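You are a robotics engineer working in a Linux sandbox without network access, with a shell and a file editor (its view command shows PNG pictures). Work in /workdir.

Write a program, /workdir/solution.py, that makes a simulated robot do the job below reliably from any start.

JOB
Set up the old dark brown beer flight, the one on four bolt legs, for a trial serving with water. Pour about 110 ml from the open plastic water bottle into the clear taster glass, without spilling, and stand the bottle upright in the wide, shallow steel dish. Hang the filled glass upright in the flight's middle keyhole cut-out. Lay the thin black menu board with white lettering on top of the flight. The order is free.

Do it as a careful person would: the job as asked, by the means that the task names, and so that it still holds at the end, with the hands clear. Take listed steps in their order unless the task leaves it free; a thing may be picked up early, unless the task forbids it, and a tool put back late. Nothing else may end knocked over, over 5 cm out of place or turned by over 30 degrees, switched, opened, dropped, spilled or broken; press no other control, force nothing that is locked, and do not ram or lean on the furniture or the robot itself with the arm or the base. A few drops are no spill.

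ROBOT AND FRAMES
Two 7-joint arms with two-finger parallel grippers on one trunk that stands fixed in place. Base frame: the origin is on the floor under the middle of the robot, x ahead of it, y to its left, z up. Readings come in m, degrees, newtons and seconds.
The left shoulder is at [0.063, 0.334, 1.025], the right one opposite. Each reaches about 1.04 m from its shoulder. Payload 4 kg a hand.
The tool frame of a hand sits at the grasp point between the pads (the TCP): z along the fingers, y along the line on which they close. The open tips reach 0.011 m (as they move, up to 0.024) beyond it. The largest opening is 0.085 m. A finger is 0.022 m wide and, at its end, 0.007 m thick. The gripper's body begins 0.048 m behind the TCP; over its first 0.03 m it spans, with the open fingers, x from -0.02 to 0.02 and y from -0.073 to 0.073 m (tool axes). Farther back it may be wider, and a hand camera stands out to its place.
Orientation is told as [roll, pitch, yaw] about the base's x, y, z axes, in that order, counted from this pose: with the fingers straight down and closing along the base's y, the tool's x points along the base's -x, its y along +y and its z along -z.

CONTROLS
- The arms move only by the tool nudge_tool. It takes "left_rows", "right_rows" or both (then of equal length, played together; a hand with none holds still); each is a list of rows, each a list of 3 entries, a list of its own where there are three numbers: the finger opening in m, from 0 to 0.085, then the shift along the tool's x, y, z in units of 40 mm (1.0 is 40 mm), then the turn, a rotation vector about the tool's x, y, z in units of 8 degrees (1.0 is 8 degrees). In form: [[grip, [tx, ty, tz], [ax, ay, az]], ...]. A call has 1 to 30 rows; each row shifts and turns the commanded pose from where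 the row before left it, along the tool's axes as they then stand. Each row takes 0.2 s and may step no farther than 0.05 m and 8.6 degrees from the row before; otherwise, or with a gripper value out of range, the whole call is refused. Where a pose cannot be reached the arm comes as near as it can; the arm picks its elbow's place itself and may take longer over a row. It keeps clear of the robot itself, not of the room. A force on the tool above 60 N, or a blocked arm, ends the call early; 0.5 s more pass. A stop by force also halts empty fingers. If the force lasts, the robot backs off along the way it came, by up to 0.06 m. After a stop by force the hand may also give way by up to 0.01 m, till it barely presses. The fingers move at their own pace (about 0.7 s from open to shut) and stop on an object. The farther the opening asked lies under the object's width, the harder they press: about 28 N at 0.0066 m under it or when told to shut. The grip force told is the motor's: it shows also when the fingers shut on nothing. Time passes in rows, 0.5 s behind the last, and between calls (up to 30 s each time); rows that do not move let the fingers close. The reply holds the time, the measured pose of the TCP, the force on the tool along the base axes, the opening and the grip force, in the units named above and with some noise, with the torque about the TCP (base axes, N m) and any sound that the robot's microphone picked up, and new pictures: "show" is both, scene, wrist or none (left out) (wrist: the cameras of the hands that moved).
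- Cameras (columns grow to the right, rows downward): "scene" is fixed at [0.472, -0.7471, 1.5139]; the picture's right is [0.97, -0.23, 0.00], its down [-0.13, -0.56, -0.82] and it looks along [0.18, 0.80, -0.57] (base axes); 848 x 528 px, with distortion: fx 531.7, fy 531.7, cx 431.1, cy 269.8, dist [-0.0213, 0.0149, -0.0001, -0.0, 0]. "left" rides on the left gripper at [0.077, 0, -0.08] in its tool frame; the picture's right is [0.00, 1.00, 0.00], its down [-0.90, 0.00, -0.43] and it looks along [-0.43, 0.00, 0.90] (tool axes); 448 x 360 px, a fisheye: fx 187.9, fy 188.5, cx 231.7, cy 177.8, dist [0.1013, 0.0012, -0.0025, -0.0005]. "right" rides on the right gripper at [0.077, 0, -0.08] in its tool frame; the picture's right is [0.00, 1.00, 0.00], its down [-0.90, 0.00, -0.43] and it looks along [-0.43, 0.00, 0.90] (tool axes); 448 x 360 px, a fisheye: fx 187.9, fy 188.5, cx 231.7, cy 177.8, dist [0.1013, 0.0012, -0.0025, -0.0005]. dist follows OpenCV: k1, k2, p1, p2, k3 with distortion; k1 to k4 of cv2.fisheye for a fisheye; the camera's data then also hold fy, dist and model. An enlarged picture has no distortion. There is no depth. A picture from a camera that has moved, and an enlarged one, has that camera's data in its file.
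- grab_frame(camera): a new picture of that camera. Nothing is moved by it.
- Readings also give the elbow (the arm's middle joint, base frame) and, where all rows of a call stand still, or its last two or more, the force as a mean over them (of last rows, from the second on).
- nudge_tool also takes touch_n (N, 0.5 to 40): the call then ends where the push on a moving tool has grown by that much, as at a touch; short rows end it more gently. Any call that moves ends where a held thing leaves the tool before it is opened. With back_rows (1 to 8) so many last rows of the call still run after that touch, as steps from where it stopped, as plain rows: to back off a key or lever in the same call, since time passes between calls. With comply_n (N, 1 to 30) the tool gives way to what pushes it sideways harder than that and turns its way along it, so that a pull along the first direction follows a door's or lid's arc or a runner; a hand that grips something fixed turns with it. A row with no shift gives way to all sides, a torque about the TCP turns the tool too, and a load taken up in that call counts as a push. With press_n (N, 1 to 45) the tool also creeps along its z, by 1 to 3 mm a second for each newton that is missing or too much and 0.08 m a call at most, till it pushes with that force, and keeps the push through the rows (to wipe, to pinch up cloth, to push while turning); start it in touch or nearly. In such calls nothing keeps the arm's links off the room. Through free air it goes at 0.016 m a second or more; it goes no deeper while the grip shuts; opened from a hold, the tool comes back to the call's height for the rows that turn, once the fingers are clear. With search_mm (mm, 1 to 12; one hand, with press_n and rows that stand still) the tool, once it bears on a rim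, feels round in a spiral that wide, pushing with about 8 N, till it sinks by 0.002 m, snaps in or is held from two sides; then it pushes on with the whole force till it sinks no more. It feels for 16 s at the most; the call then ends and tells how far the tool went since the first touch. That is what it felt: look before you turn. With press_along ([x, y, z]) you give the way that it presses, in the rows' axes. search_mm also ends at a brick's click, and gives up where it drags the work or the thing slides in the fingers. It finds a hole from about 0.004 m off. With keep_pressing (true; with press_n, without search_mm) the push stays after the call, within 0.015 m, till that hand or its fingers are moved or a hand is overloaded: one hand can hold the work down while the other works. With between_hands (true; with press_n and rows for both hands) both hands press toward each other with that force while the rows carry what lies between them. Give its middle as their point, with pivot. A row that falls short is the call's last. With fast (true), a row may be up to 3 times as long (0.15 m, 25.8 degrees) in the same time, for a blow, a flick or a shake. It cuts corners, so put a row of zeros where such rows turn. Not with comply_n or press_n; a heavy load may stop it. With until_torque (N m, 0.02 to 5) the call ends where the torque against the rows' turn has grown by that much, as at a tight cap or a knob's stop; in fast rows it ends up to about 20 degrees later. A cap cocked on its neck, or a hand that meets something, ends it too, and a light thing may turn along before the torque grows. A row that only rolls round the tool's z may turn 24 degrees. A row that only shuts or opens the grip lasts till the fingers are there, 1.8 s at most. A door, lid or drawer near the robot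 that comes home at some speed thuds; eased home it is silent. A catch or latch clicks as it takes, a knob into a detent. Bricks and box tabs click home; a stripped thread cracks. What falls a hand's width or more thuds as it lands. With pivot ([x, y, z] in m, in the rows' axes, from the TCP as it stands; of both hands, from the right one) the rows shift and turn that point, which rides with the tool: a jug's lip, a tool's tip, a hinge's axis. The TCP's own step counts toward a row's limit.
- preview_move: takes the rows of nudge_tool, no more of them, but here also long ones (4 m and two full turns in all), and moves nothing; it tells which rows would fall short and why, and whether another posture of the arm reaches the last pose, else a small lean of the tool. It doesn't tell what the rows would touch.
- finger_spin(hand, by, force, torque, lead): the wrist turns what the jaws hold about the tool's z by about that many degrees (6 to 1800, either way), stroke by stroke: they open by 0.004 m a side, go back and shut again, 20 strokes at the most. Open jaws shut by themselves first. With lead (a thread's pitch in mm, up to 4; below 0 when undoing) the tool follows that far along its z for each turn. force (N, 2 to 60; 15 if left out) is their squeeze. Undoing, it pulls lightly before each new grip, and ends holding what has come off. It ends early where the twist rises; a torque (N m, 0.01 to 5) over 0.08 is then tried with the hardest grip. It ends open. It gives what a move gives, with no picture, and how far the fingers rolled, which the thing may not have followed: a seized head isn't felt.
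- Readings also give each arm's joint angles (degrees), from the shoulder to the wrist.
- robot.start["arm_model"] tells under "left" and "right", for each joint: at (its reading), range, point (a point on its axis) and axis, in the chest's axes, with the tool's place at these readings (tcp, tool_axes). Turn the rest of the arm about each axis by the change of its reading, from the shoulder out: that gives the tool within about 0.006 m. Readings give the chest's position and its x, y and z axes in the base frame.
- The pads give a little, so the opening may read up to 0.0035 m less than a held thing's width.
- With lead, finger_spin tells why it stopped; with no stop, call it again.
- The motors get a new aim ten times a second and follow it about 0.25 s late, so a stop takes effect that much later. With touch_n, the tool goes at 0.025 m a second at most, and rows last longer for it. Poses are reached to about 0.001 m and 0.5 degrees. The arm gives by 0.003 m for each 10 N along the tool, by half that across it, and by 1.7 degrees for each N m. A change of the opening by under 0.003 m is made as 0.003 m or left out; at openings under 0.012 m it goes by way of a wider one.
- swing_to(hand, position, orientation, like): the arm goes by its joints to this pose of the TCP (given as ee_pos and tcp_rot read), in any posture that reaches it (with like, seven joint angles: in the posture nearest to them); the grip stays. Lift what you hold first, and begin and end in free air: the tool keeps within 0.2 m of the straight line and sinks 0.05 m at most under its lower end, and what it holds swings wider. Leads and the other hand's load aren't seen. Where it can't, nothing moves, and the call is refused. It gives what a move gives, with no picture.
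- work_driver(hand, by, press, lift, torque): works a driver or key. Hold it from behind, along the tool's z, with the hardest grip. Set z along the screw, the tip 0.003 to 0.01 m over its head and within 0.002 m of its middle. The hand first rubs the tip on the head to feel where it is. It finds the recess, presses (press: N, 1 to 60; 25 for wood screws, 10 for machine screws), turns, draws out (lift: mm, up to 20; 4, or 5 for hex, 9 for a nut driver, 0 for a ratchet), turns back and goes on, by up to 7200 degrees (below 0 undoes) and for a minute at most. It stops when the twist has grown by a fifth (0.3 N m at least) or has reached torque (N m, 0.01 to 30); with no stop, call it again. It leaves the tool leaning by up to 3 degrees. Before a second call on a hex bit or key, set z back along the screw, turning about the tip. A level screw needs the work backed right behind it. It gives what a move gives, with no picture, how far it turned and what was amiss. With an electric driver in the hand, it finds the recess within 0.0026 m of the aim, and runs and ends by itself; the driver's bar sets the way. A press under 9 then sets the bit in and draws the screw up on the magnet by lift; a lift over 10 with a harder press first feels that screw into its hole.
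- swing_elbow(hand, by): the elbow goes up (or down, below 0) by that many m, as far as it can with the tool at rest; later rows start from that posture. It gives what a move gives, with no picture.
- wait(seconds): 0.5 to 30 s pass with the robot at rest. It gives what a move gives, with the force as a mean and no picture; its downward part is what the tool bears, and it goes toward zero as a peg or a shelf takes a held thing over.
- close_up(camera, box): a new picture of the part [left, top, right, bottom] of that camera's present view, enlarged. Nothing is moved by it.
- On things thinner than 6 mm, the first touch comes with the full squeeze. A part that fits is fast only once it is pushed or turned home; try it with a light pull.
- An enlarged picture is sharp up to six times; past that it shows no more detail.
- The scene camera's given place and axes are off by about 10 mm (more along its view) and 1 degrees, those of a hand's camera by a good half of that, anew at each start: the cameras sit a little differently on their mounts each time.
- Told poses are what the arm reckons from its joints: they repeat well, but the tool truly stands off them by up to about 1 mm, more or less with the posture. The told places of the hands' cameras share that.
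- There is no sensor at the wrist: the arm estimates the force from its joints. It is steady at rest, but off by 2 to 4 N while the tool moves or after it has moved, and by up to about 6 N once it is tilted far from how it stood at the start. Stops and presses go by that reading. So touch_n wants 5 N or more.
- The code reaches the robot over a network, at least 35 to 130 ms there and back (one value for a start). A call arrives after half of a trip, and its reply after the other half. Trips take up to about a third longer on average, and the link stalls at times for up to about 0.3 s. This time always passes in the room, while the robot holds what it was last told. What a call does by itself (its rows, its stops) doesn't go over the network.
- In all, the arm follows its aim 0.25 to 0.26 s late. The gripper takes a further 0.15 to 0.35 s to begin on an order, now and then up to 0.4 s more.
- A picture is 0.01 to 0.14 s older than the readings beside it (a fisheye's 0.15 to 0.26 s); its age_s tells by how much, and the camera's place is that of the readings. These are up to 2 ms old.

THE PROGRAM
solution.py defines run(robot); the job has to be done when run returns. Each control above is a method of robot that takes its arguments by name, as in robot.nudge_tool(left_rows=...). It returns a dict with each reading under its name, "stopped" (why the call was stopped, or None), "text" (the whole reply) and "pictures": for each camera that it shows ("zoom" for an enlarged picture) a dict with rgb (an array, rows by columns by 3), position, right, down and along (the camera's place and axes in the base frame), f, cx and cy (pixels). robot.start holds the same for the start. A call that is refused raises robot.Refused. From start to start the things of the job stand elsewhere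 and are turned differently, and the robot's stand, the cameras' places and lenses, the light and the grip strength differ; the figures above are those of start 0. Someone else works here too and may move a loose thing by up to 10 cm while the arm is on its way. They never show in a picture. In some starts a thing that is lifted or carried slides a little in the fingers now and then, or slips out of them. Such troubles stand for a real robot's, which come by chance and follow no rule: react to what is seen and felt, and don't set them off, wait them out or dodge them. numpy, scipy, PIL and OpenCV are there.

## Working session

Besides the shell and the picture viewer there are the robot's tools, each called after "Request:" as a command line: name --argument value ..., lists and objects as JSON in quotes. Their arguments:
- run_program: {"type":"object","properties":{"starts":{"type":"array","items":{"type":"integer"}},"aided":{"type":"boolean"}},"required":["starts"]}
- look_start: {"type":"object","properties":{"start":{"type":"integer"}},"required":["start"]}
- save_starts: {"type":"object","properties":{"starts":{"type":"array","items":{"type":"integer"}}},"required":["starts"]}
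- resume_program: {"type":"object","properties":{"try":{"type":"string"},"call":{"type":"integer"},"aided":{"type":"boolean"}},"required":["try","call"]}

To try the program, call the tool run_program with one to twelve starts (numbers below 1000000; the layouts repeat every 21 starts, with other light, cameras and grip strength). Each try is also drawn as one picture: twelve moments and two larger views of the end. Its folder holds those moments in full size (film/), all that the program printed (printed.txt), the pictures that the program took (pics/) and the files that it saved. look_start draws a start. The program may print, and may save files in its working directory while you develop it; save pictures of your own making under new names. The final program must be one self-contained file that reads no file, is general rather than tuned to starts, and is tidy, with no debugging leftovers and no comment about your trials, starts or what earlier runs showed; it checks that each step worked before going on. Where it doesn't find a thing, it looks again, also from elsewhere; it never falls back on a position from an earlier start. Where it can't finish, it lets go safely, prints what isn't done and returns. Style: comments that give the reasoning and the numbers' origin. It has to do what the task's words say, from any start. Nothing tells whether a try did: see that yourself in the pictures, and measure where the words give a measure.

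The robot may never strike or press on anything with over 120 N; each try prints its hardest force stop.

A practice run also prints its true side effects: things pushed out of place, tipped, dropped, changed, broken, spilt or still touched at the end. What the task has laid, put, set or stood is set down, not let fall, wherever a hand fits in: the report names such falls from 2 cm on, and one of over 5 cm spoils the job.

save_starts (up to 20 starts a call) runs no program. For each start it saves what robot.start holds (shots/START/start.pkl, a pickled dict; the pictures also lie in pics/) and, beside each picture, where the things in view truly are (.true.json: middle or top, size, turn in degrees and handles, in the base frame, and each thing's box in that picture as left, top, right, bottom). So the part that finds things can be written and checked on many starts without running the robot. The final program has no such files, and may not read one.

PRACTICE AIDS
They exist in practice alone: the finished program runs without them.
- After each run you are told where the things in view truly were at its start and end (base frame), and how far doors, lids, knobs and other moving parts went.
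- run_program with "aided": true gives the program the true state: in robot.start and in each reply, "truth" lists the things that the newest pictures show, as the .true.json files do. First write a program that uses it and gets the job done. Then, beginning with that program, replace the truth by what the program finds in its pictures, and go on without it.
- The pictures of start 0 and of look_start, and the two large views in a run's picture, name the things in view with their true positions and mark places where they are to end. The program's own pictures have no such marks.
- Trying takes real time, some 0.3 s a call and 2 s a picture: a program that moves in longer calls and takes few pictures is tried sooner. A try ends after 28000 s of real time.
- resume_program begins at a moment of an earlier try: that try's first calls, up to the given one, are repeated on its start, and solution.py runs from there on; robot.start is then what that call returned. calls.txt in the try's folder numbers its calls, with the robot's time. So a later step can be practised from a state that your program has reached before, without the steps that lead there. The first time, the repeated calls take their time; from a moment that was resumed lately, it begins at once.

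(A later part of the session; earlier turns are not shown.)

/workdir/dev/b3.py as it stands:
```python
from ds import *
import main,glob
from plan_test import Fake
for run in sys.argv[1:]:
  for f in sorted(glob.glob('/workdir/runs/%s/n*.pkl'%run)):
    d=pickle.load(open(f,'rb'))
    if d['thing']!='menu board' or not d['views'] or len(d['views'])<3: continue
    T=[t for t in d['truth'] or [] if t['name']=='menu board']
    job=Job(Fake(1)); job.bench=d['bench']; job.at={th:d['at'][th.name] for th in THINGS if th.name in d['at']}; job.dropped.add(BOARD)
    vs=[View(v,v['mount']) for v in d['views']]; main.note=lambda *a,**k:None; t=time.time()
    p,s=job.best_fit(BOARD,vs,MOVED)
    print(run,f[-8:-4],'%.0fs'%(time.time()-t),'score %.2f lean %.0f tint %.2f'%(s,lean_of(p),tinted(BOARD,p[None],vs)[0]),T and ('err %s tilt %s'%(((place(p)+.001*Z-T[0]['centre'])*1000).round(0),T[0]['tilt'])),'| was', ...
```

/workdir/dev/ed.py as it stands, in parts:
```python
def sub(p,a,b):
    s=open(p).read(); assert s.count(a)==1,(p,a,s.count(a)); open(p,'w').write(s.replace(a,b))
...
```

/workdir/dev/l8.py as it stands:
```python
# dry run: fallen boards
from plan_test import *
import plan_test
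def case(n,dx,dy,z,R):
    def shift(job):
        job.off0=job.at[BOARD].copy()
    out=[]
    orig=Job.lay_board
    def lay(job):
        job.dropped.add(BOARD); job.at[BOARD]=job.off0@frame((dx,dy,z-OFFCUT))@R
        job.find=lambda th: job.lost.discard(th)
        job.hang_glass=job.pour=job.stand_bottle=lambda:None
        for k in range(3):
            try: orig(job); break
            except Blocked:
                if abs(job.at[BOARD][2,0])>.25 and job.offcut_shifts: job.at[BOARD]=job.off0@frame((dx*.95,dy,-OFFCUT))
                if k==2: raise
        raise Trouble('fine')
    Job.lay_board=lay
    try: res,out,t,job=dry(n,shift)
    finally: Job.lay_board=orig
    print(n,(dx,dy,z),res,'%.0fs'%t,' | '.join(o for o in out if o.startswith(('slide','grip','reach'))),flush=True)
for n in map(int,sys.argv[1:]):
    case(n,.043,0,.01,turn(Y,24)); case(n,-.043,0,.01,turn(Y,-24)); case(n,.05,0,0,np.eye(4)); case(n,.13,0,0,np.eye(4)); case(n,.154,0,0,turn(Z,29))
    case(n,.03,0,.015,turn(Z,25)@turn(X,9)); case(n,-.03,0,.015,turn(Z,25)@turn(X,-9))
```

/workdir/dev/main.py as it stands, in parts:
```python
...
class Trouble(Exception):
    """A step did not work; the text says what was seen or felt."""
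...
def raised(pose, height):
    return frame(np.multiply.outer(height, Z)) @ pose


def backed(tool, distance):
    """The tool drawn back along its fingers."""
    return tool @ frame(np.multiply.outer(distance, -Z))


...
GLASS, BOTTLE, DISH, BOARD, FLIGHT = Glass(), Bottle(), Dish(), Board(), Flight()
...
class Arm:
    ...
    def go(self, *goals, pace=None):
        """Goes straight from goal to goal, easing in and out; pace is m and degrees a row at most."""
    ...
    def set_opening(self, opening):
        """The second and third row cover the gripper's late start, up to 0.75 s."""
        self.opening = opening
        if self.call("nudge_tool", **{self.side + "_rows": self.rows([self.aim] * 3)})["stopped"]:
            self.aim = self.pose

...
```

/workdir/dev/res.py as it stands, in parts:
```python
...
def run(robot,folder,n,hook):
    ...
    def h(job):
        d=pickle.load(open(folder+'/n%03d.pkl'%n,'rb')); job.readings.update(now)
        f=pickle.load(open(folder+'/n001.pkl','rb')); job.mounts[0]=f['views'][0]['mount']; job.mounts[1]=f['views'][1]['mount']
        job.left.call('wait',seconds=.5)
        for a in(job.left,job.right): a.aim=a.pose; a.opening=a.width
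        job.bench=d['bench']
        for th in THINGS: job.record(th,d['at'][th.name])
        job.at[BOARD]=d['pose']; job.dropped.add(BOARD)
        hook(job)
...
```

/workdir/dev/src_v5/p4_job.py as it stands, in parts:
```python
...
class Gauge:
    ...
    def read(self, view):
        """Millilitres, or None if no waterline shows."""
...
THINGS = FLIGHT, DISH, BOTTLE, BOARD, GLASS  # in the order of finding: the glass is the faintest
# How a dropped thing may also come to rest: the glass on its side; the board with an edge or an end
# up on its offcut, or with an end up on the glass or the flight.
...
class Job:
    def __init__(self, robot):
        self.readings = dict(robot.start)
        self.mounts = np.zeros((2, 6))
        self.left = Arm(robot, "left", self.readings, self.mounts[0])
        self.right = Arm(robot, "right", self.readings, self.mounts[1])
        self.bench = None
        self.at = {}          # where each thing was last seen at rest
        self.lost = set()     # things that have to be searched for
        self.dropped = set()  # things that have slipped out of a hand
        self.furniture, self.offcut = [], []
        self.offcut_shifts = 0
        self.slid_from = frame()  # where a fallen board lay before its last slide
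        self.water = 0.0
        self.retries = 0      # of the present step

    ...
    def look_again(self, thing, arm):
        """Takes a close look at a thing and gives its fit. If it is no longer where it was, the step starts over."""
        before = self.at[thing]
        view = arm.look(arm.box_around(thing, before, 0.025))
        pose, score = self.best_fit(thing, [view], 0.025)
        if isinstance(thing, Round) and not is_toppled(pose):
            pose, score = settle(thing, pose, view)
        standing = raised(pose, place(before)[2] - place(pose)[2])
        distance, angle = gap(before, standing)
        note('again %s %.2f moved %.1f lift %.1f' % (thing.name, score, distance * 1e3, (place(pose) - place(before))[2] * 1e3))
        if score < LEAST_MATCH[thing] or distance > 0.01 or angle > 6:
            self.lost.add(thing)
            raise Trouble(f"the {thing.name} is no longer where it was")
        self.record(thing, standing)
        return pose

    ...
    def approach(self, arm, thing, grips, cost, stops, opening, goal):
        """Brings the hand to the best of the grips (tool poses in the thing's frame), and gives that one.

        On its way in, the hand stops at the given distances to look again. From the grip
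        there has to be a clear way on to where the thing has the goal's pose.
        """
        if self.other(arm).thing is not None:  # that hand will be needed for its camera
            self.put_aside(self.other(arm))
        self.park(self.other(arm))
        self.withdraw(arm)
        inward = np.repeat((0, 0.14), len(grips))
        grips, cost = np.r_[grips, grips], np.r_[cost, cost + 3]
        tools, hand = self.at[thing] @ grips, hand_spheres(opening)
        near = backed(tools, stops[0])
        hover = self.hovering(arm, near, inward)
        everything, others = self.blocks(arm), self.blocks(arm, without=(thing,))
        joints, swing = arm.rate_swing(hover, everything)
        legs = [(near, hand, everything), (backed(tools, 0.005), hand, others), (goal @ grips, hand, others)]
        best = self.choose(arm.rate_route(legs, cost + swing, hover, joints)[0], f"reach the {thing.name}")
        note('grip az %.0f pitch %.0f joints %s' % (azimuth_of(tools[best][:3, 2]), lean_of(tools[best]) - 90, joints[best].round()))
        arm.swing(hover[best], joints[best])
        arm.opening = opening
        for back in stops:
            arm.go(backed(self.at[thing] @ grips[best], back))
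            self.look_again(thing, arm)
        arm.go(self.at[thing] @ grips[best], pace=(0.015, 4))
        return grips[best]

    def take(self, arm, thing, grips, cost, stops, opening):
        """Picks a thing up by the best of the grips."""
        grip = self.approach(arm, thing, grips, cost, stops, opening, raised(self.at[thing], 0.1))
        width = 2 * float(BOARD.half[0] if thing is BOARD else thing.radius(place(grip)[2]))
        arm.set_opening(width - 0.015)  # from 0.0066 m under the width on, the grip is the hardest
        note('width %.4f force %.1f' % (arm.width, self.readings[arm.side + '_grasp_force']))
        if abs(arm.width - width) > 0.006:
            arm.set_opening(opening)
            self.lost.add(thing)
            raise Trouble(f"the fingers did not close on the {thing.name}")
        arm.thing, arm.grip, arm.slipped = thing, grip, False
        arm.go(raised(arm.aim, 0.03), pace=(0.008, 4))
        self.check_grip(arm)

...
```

View /tmp/m.png

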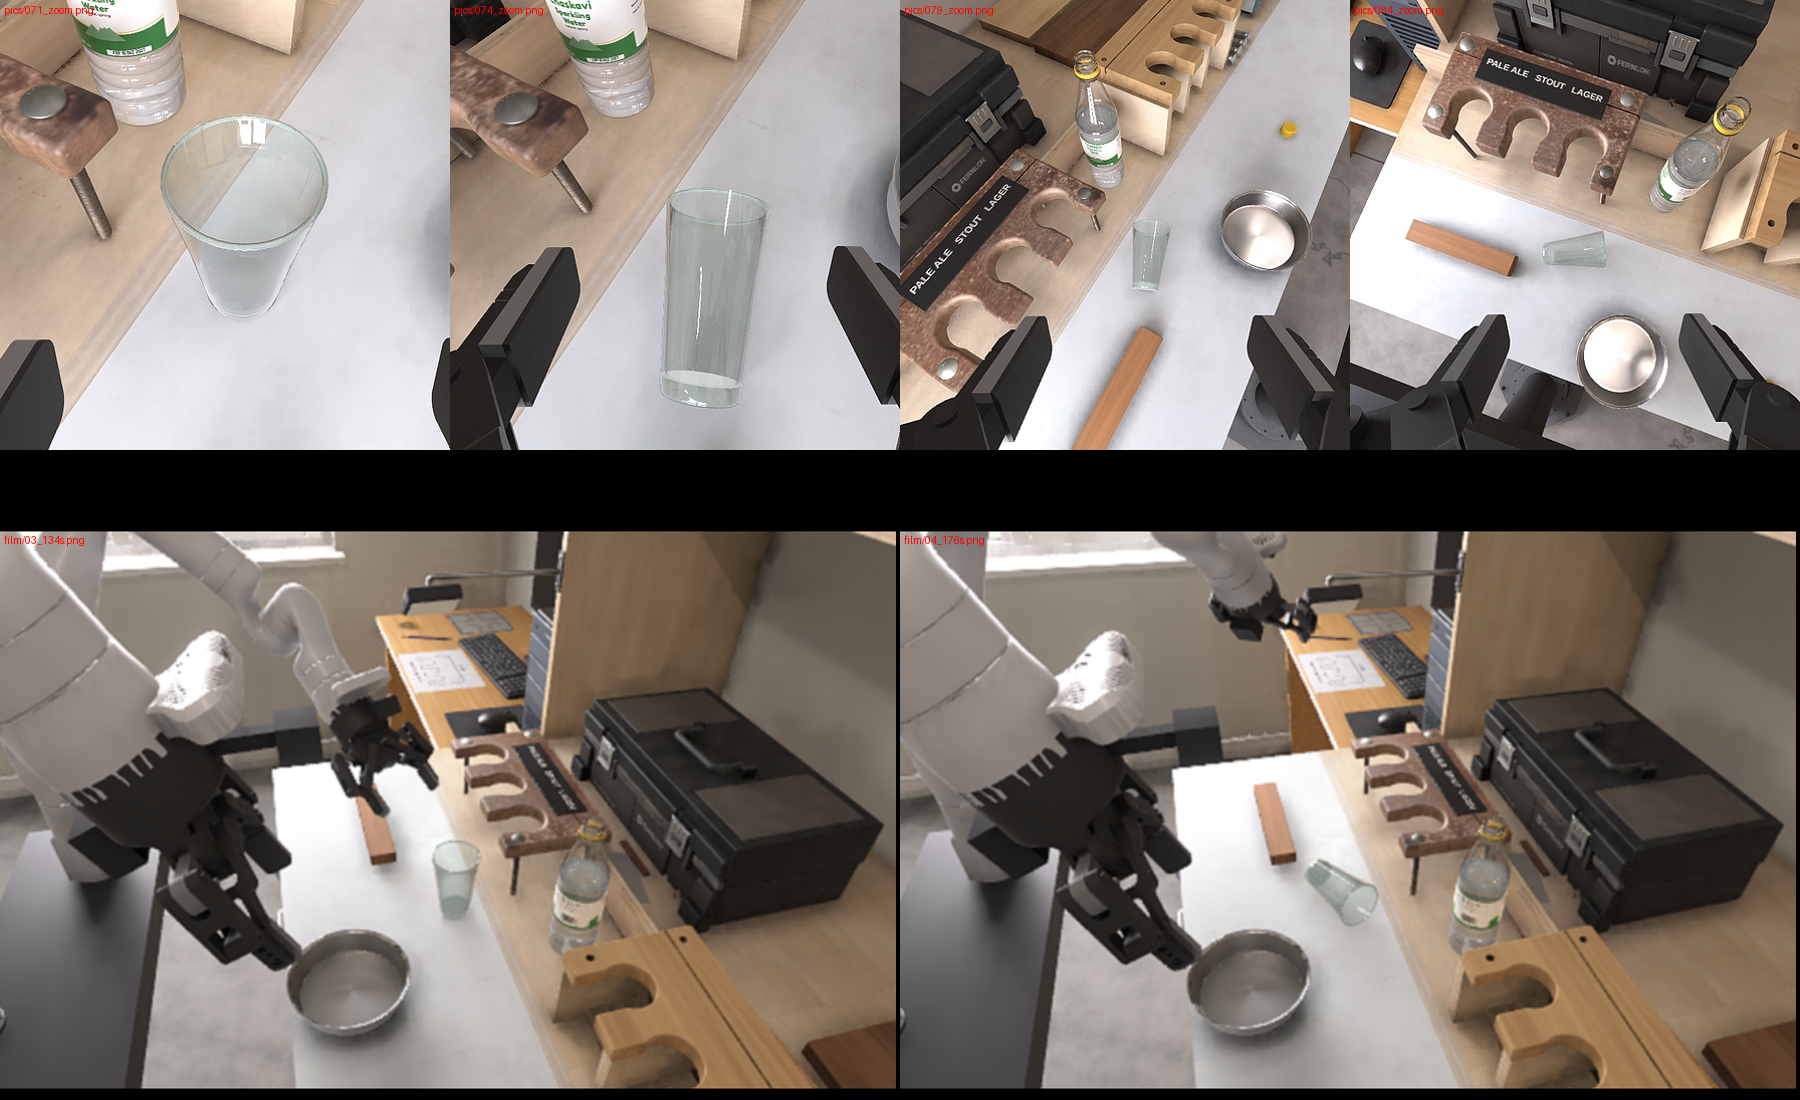

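```bash
cd /workdir; cat > solution.py <<'EOF'
import numpy as np
LIFT=0.0
def run(robot):
    def show(r,tag):
        t=[t for t in r.get('truth') or [] if t['name']=='taster glass']
        print(tag,r['t'],r['left_ee_pos'],r['left_contact_force'],r.get('stopped'),[(x['centre'],x['tilt']) for x in t],[l for l in r['text'].splitlines() if 'heard' in l])
    show(robot.start,'start')
    s=np.arange(0,4)/3; s=np.diff(s*s*(3-2*s))
    d=np.array([0,0,.06])+LIFT*np.array([np.cos(np.radians(35)),0,-np.sin(np.radians(35))])
    show(robot.nudge_tool(left_rows=[[.085,(k*d/.04).tolist(),[0,0,0]] for k in s],show='scene'),'moved')
    robot.wait(seconds=1); show(robot.grab_frame(camera='scene'),'later')
EOF
```

```text
(no output)
```

Request:
resume_program --try "045_start146" --call 57 --aided true

```text
start 146: the program crashed; ended at 137 s after 3 calls; force stops 0; side effects: none; picture: runs/046_start146/film.png
truly, at the start (base frame, m): water bottle middle [0.772, -0.143, 0.966], turned -166.0 degrees; taster glass middle [0.632, -0.044, 0.913], turned -133.0 degrees; steel parts dish middle [0.467, -0.157, 0.881], turned -37.0 degrees; old beer flight second keyhole top [0.752, 0.1, 0.906], turned -90.0 degrees; menu board middle [0.55, 0.18, 0.881], turned -90.0 degrees; old beer flight middle [0.783, 0.1, 0.959], turned -90.0 degrees; cherry offcut middle [0.55, 0.18, 0.87], turned -90.0 degrees
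truly, at the end (base frame, m): water bottle middle [0.772, -0.143, 0.966], turned -166.0 degrees; taster glass middle [0.632, -0.044, 0.913], turned -133.0 degrees; steel parts dish middle [0.467, -0.157, 0.881], turned -37.0 degrees; old beer flight second keyhole top [0.752, 0.1, 0.906], turned -90.0 degrees; menu board middle [0.822, 0.101, 0.97], turned -90.0 degrees; old beer flight middle [0.783, 0.1, 0.959], turned -90.0 degrees; small-headed carriage bolt middle [0.725, -0.033, 0.917], turned -90.0 degrees; cherry offcut middle [0.55, 0.18, 0.87], turned -90.0 degrees; grimy carriage bolt middle [0.841, -0.025, 0.917], turned -90.0 degrees; grimy carriage bolt middle [0.727, 0.234, 0.917], turned -90.0 degrees; top tool drawer middle [0.602, 0.069, 0.713], slid to 0.0 (shut 0.0, open 0.36); sandpaper strip middle [0.913, -0.042, 0.86], its own corners [[0.907, 0.019, 0.86], [0.88, -0.093, 0.86], [0.918, -0.102, 0.861], [0.946, 0.009, 0.86]], 100% lying open; grimy carriage bolt middle [0.843, 0.233, 0.917], turned -90.0 degrees; thin walnut strip middle [0.943, -0.005, 0.863], turned -91.0 degrees; second toolbox latch middle [0.956, -0.072, 0.958], turned to -0.0 degrees (shut 0.0, open 80.0); lid middle [0.5, -0.43, 0.866], turned -90.0 degrees
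truly, parts that move: first toolbox latch turns from 0 (shut) to 80 (open) degrees: -0 at the start, -0 to -0 on the way, -0 at the end; second toolbox latch turns from 0 (shut) to 80 (open) degrees: -0 at the start, -0 to -0 on the way, -0 at the end; toolbox handle turns from 0 (shut) to 90 (open) degrees: -0 at the start, -0 to -0 on the way, -0 at the end; top tool drawer slides from 0 (shut) to 360 (open) mm: 0 at the start, 0 to 0 on the way, 0 at the end; middle tool drawer slides from 0 (shut) to 360 (open) mm: 0 at the start, 0 to 0 on the way, 0 at the end; toolbox lid turns from 0 (shut) to 100 (open) degrees: -0 at the start, -0 to -0 on the way, -0 at the end
start 134.1 [0.5831, 0.0412, 1.0148] [0.1, 0.4, -0.5] None [([0.632, -0.044, 0.913], 0)] []
moved 135.3 [0.6084, -0.0018, 0.9805] [-0.3, 0.1, -1.2] None [([0.632, -0.044, 0.913], 0)] []
Traceback (most recent call last):
  File "solution.py", line 11, in run
    robot.wait(seconds=1); show(robot.grab_frame(camera='scene'),'later')
                           ~~~~^^^^^^^^^^^^^^^^^^^^^^^^^^^^^^^^^^^^^^^^^^
  File "solution.py", line 6, in show
    print(tag,r['t'],r['left_ee_pos'],r['left_contact_force'],r.get('stopped'),[(x['centre'],x['tilt']) for x in t],[l for l in r['text'].splitlines() if 'heard' in l])
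              ~^^^^^
KeyError: 't'
```

```bash
cd /workdir; sed -i 's/^LIFT=0.0/LIFT=0.025/' solution.py
```

```text
(no output)
```

Request:
resume_program --try "045_start146" --call 57 --aided true

```text
start 146: the program crashed; ended at 137 s after 3 calls; force stops 0; side effects: none; picture: runs/047_start146/film.png
truly, at the start (base frame, m): water bottle middle [0.772, -0.143, 0.966], turned -166.0 degrees; taster glass middle [0.632, -0.044, 0.913], turned -133.0 degrees; steel parts dish middle [0.467, -0.157, 0.881], turned -37.0 degrees; old beer flight second keyhole top [0.752, 0.1, 0.906], turned -90.0 degrees; menu board middle [0.55, 0.18, 0.881], turned -90.0 degrees; old beer flight middle [0.783, 0.1, 0.959], turned -90.0 degrees; cherry offcut middle [0.55, 0.18, 0.87], turned -90.0 degrees
truly, at the end (base frame, m): water bottle middle [0.772, -0.143, 0.966], turned -166.0 degrees; taster glass middle [0.632, -0.044, 0.913], turned -133.0 degrees; steel parts dish middle [0.467, -0.157, 0.881], turned -37.0 degrees; old beer flight second keyhole top [0.752, 0.1, 0.906], turned -90.0 degrees; menu board middle [0.822, 0.101, 0.97], turned -90.0 degrees; old beer flight middle [0.783, 0.1, 0.959], turned -90.0 degrees; small-headed carriage bolt middle [0.725, -0.033, 0.917], turned -90.0 degrees; cherry offcut middle [0.55, 0.18, 0.87], turned -90.0 degrees; grimy carriage bolt middle [0.841, -0.025, 0.917], turned -90.0 degrees; grimy carriage bolt middle [0.727, 0.234, 0.917], turned -90.0 degrees; top tool drawer middle [0.602, 0.069, 0.713], slid to 0.0 (shut 0.0, open 0.36); sandpaper strip middle [0.913, -0.042, 0.86], its own corners [[0.907, 0.019, 0.86], [0.88, -0.093, 0.86], [0.918, -0.102, 0.861], [0.946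, 0.009, 0.86]], 100% lying open; grimy carriage bolt middle [0.843, 0.233, 0.917], turned -90.0 degrees; second toolbox latch middle [0.956, -0.072, 0.958], turned to -0.0 degrees (shut 0.0, open 80.0); thin walnut strip middle [0.943, -0.005, 0.863], turned -91.0 degrees; lid middle [0.5, -0.43, 0.866], turned -90.0 degrees
truly, parts that move: top tool drawer slides from 0 (shut) to 360 (open) mm: 0 at the start, 0 to 0 on the way, 0 at the end; second toolbox latch turns from 0 (shut) to 80 (open) degrees: -0 at the start, -0 to -0 on the way, -0 at the end
start 134.1 [0.5832, 0.0413, 1.0148] [0.1, 0.4, -0.5] None [([0.632, -0.044, 0.913], 0)] []
moved 135.3 [0.608, -0.0011, 1.0053] [0.3, 0.1, -1.3] None [([0.632, -0.044, 0.913], 0)] []
Traceback (most recent call last):
  File "solution.py", line 11, in run
    robot.wait(seconds=1); show(robot.grab_frame(camera='scene'),'later')
                           ~~~~^^^^^^^^^^^^^^^^^^^^^^^^^^^^^^^^^^^^^^^^^^
  File "solution.py", line 6, in show
    print(tag,r['t'],r['left_ee_pos'],r['left_contact_force'],r.get('stopped'),[(x['centre'],x['tilt']) for x in t],[l for l in r['text'].splitlines() if 'heard' in l])
              ~^^^^^
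KeyError: 't'
```

```bash
cd /workdir; cp dev/cand_v5.py solution.py
```

```text
(no output)
```

Request:
save_starts --starts '[146,149,132,128,130,131]'

```text
shots/146: start.pkl, pics/000_scene.true.json, pics/000_right.true.json, pics/000_left.true.json
shots/149: start.pkl, pics/000_scene.true.json, pics/000_right.true.json, pics/000_left.true.json
shots/132: start.pkl, pics/000_scene.true.json, pics/000_right.true.json, pics/000_left.true.json
shots/128: start.pkl, pics/000_scene.true.json, pics/000_right.true.json, pics/000_left.true.json
shots/130: start.pkl, pics/000_scene.true.json, pics/000_right.true.json, pics/000_left.true.json
shots/131: start.pkl, pics/000_scene.true.json, pics/000_right.true.json, pics/000_left.true.json
```

```bash
cd /workdir/dev; sed -n '/^def topple_glass/,/^def drop_board/p' hooks.py; cat > e86.py <<'EOF'
from ed import *
s=open(J).read(); print([l for l in s.splitlines() if 'dropped' in l])
sub(J,"""        self.lost = set()     # things that have to be searched for
        self.dropped = set()  # things that have slipped out of a hand
""","""        self.lost = set()     # things that have to be searched for
        self.upset = set()    # things that have slipped out or left their place, and so may have fallen
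""")
s=open(J).read().replace('self.dropped','self.upset').replace('# How a dropped thing may also come to rest','# How a fallen thing may come to rest'); open(J,'w').write(s)
sub(J,"""            self.lost.add(thing)
            raise Trouble(f"the {thing.name} is no longer where it was")""","""            self.lost.add(thing)
            self.upset.add(thing)
            raise Trouble(f"the {thing.name} is no longer where it was")""")
sub(J,"""            arm.set_opening(opening)
            self.lost.add(thing)
""","""            arm.set_opening(opening)
            self.lost.add(thing)
            self.upset.add(thing)
""")
sub(J,"""        for back in stops:
            arm.go(backed(self.at[thing] @ grips[best], back))
""","""        lift = 0.018 if thing is GLASS else 0  # keeps the tips over its rim till a look has shown where that is
        for back in stops:
            arm.go(raised(backed(self.at[thing] @ grips[best], back), lift))
""")
EOF
python3 e86.py; sed -i 's/job.dropped/job.upset/g' hooks.py res.py l8.py b3.py; grep -n "upset" ../src/p4_job.py; python3 -c "import ds"
```

```text
def topple_glass(job):
    """lets the empty glass go, leaning, so that it topples; the program has to hang it all the same"""
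    rng=np.random.default_rng(int(abs(job.readings['right_joint angles'][0]*1000)))
    left=[2]; op=job.put
    def put(arm,sup,*a,**k):
        if arm.thing is GLASS and left[0]==2:
            left[0]=0; g=arm.aim@inverse(arm.grip); az=azimuth_of(arm.aim[:3,2])+rng.uniform(-70,70)
            arm.go(raised(frame(place(g))@turn(circle(1,0,az+90),45)@frame(-place(g))@arm.aim,-.005),pace=(.01,3))
            arm.set_opening(OPEN); arm.slipped=True; arm.call('wait',seconds=2); main.note('HOOK toppled toward %.0f'%az)
            raise Trouble('hook')
        return op(arm,sup,*a,**k)
    job.put=put
    job.lay_board=job.pour=job.stand_bottle=lambda:None
    job.run()
def mixed(job):
    k=round(job.readings['right_joint angles'][0],1)
    main.note('HOOK key %s'%k)
    (board_only(20 if k==PINCH[0] else -15) if k in PINCH else topple_glass)(job)
import pickle
PINCH=[round(pickle.load(open('/workdir/shots/%d/start.pkl'%n,'rb'))['right_joint angles'][0],1) for n in(15,15)]
def drop_board(job,count=3):
['# How a dropped thing may also come to rest: the glass on its side; the board with an edge or an end', '        self.dropped = set()  # things that have slipped out of a hand', '        fallen = len(views) > 1 and thing in self.dropped', '                if BOARD in self.dropped and not self.is_on_offcut(self.at[BOARD]):', '                self.dropped.add(arm.thing)']
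100:        self.upset = set()    # things that have slipped out or left their place, and so may have fallen
182:        fallen = len(views) > 1 and thing in self.upset
285:            self.upset.add(thing)
365:            self.upset.add(thing)
595:                if BOARD in self.upset and not self.is_on_offcut(self.at[BOARD]):
775:                self.upset.add(arm.thing)
```

```bash
cd /workdir; ls; ls dev | head -150; wc -l src/*; cmp solution.py dev/cand_v5.py && echo same_as_v5; diff -r dev/src_v5 src
```

```text
dev
mont.py
pics
runs
shots
show_truth.py
solution.py
src
start0
__pycache__
b1.py
b2.py
b3.py
build.py
c1.py
c2.py
c3.py
c4.py
c5.py
c6.py
c7.py
c8.py
cal0.py
cand_v4.py
cand_v5.py
ds.py
e1.py
e2.py
e3.py
e70.py
e71.py
e72.py
e73.py
e74.py
e75.py
e76.py
e80.py
e81.py
e82.py
e83.py
e84.py
e85.py
e86.py
e9.py
ed.py
fallback_v1.py
fallback_v2.py
fallback_v4.py
g1.py
g2.py
g3.py
g4.py
g5.py
h1.py
h2.py
hooks.py
inh.py
kin.py
l1.py
l2.py
l3.py
l4.py
l5.py
l6.py
l7.py
l8.py
lb.sh
lg.sh
lib0.py
m.py
main.py
ov.py
plan_test.py
res.py
src_v2
src_v3
src_v4
src_v5
stub.sh
t1.py
t10.py
t11.py
t12.py
t13.py
t14.py
t15.py
t16.py
t17.py
t18.py
t19.py
t2.py
t20.py
t21.py
t22.py
t23.py
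t24.py
t25.py
t3.py
t4.py
t5.py
t6.py
t7.py
t8.py
t9.py
w1.py
wrap.py
   12 src/head.txt
    4 src/p0_note.py
   99 src/p1_geometry.py
  438 src/p2_vision.py
  320 src/p3_motion.py
  836 src/p4_job.py
 1709 total
same_as_v5
diff -r dev/src_v5/p4_job.py src/p4_job.py
62c62
< # How a dropped thing may also come to rest: the glass on its side; the board with an edge or an end
---
> # How a fallen thing may come to rest: the glass on its side; the board with an edge or an end
100c100
<         self.dropped = set()  # things that have slipped out of a hand
---
>         self.upset = set()    # things that have slipped out or left their place, and so may have fallen
182c182
<         fallen = len(views) > 1 and thing in self.dropped
---
>         fallen = len(views) > 1 and thing in self.upset
284a285
>             self.upset.add(thing)
347a349
>         lift = 0.018 if thing is GLASS else 0  # keeps the tips over its rim till a look has shown where that is
349c351
<             arm.go(backed(self.at[thing] @ grips[best], back))
---
>             arm.go(raised(backed(self.at[thing] @ grips[best], back), lift))
362a365
>             self.upset.add(thing)
592c595
<                 if BOARD in self.dropped and not self.is_on_offcut(self.at[BOARD]):
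---
>                 if BOARD in self.upset and not self.is_on_offcut(self.at[BOARD]):
772c775
<                 self.dropped.add(arm.thing)
---
>                 self.upset.add(arm.thing)
```

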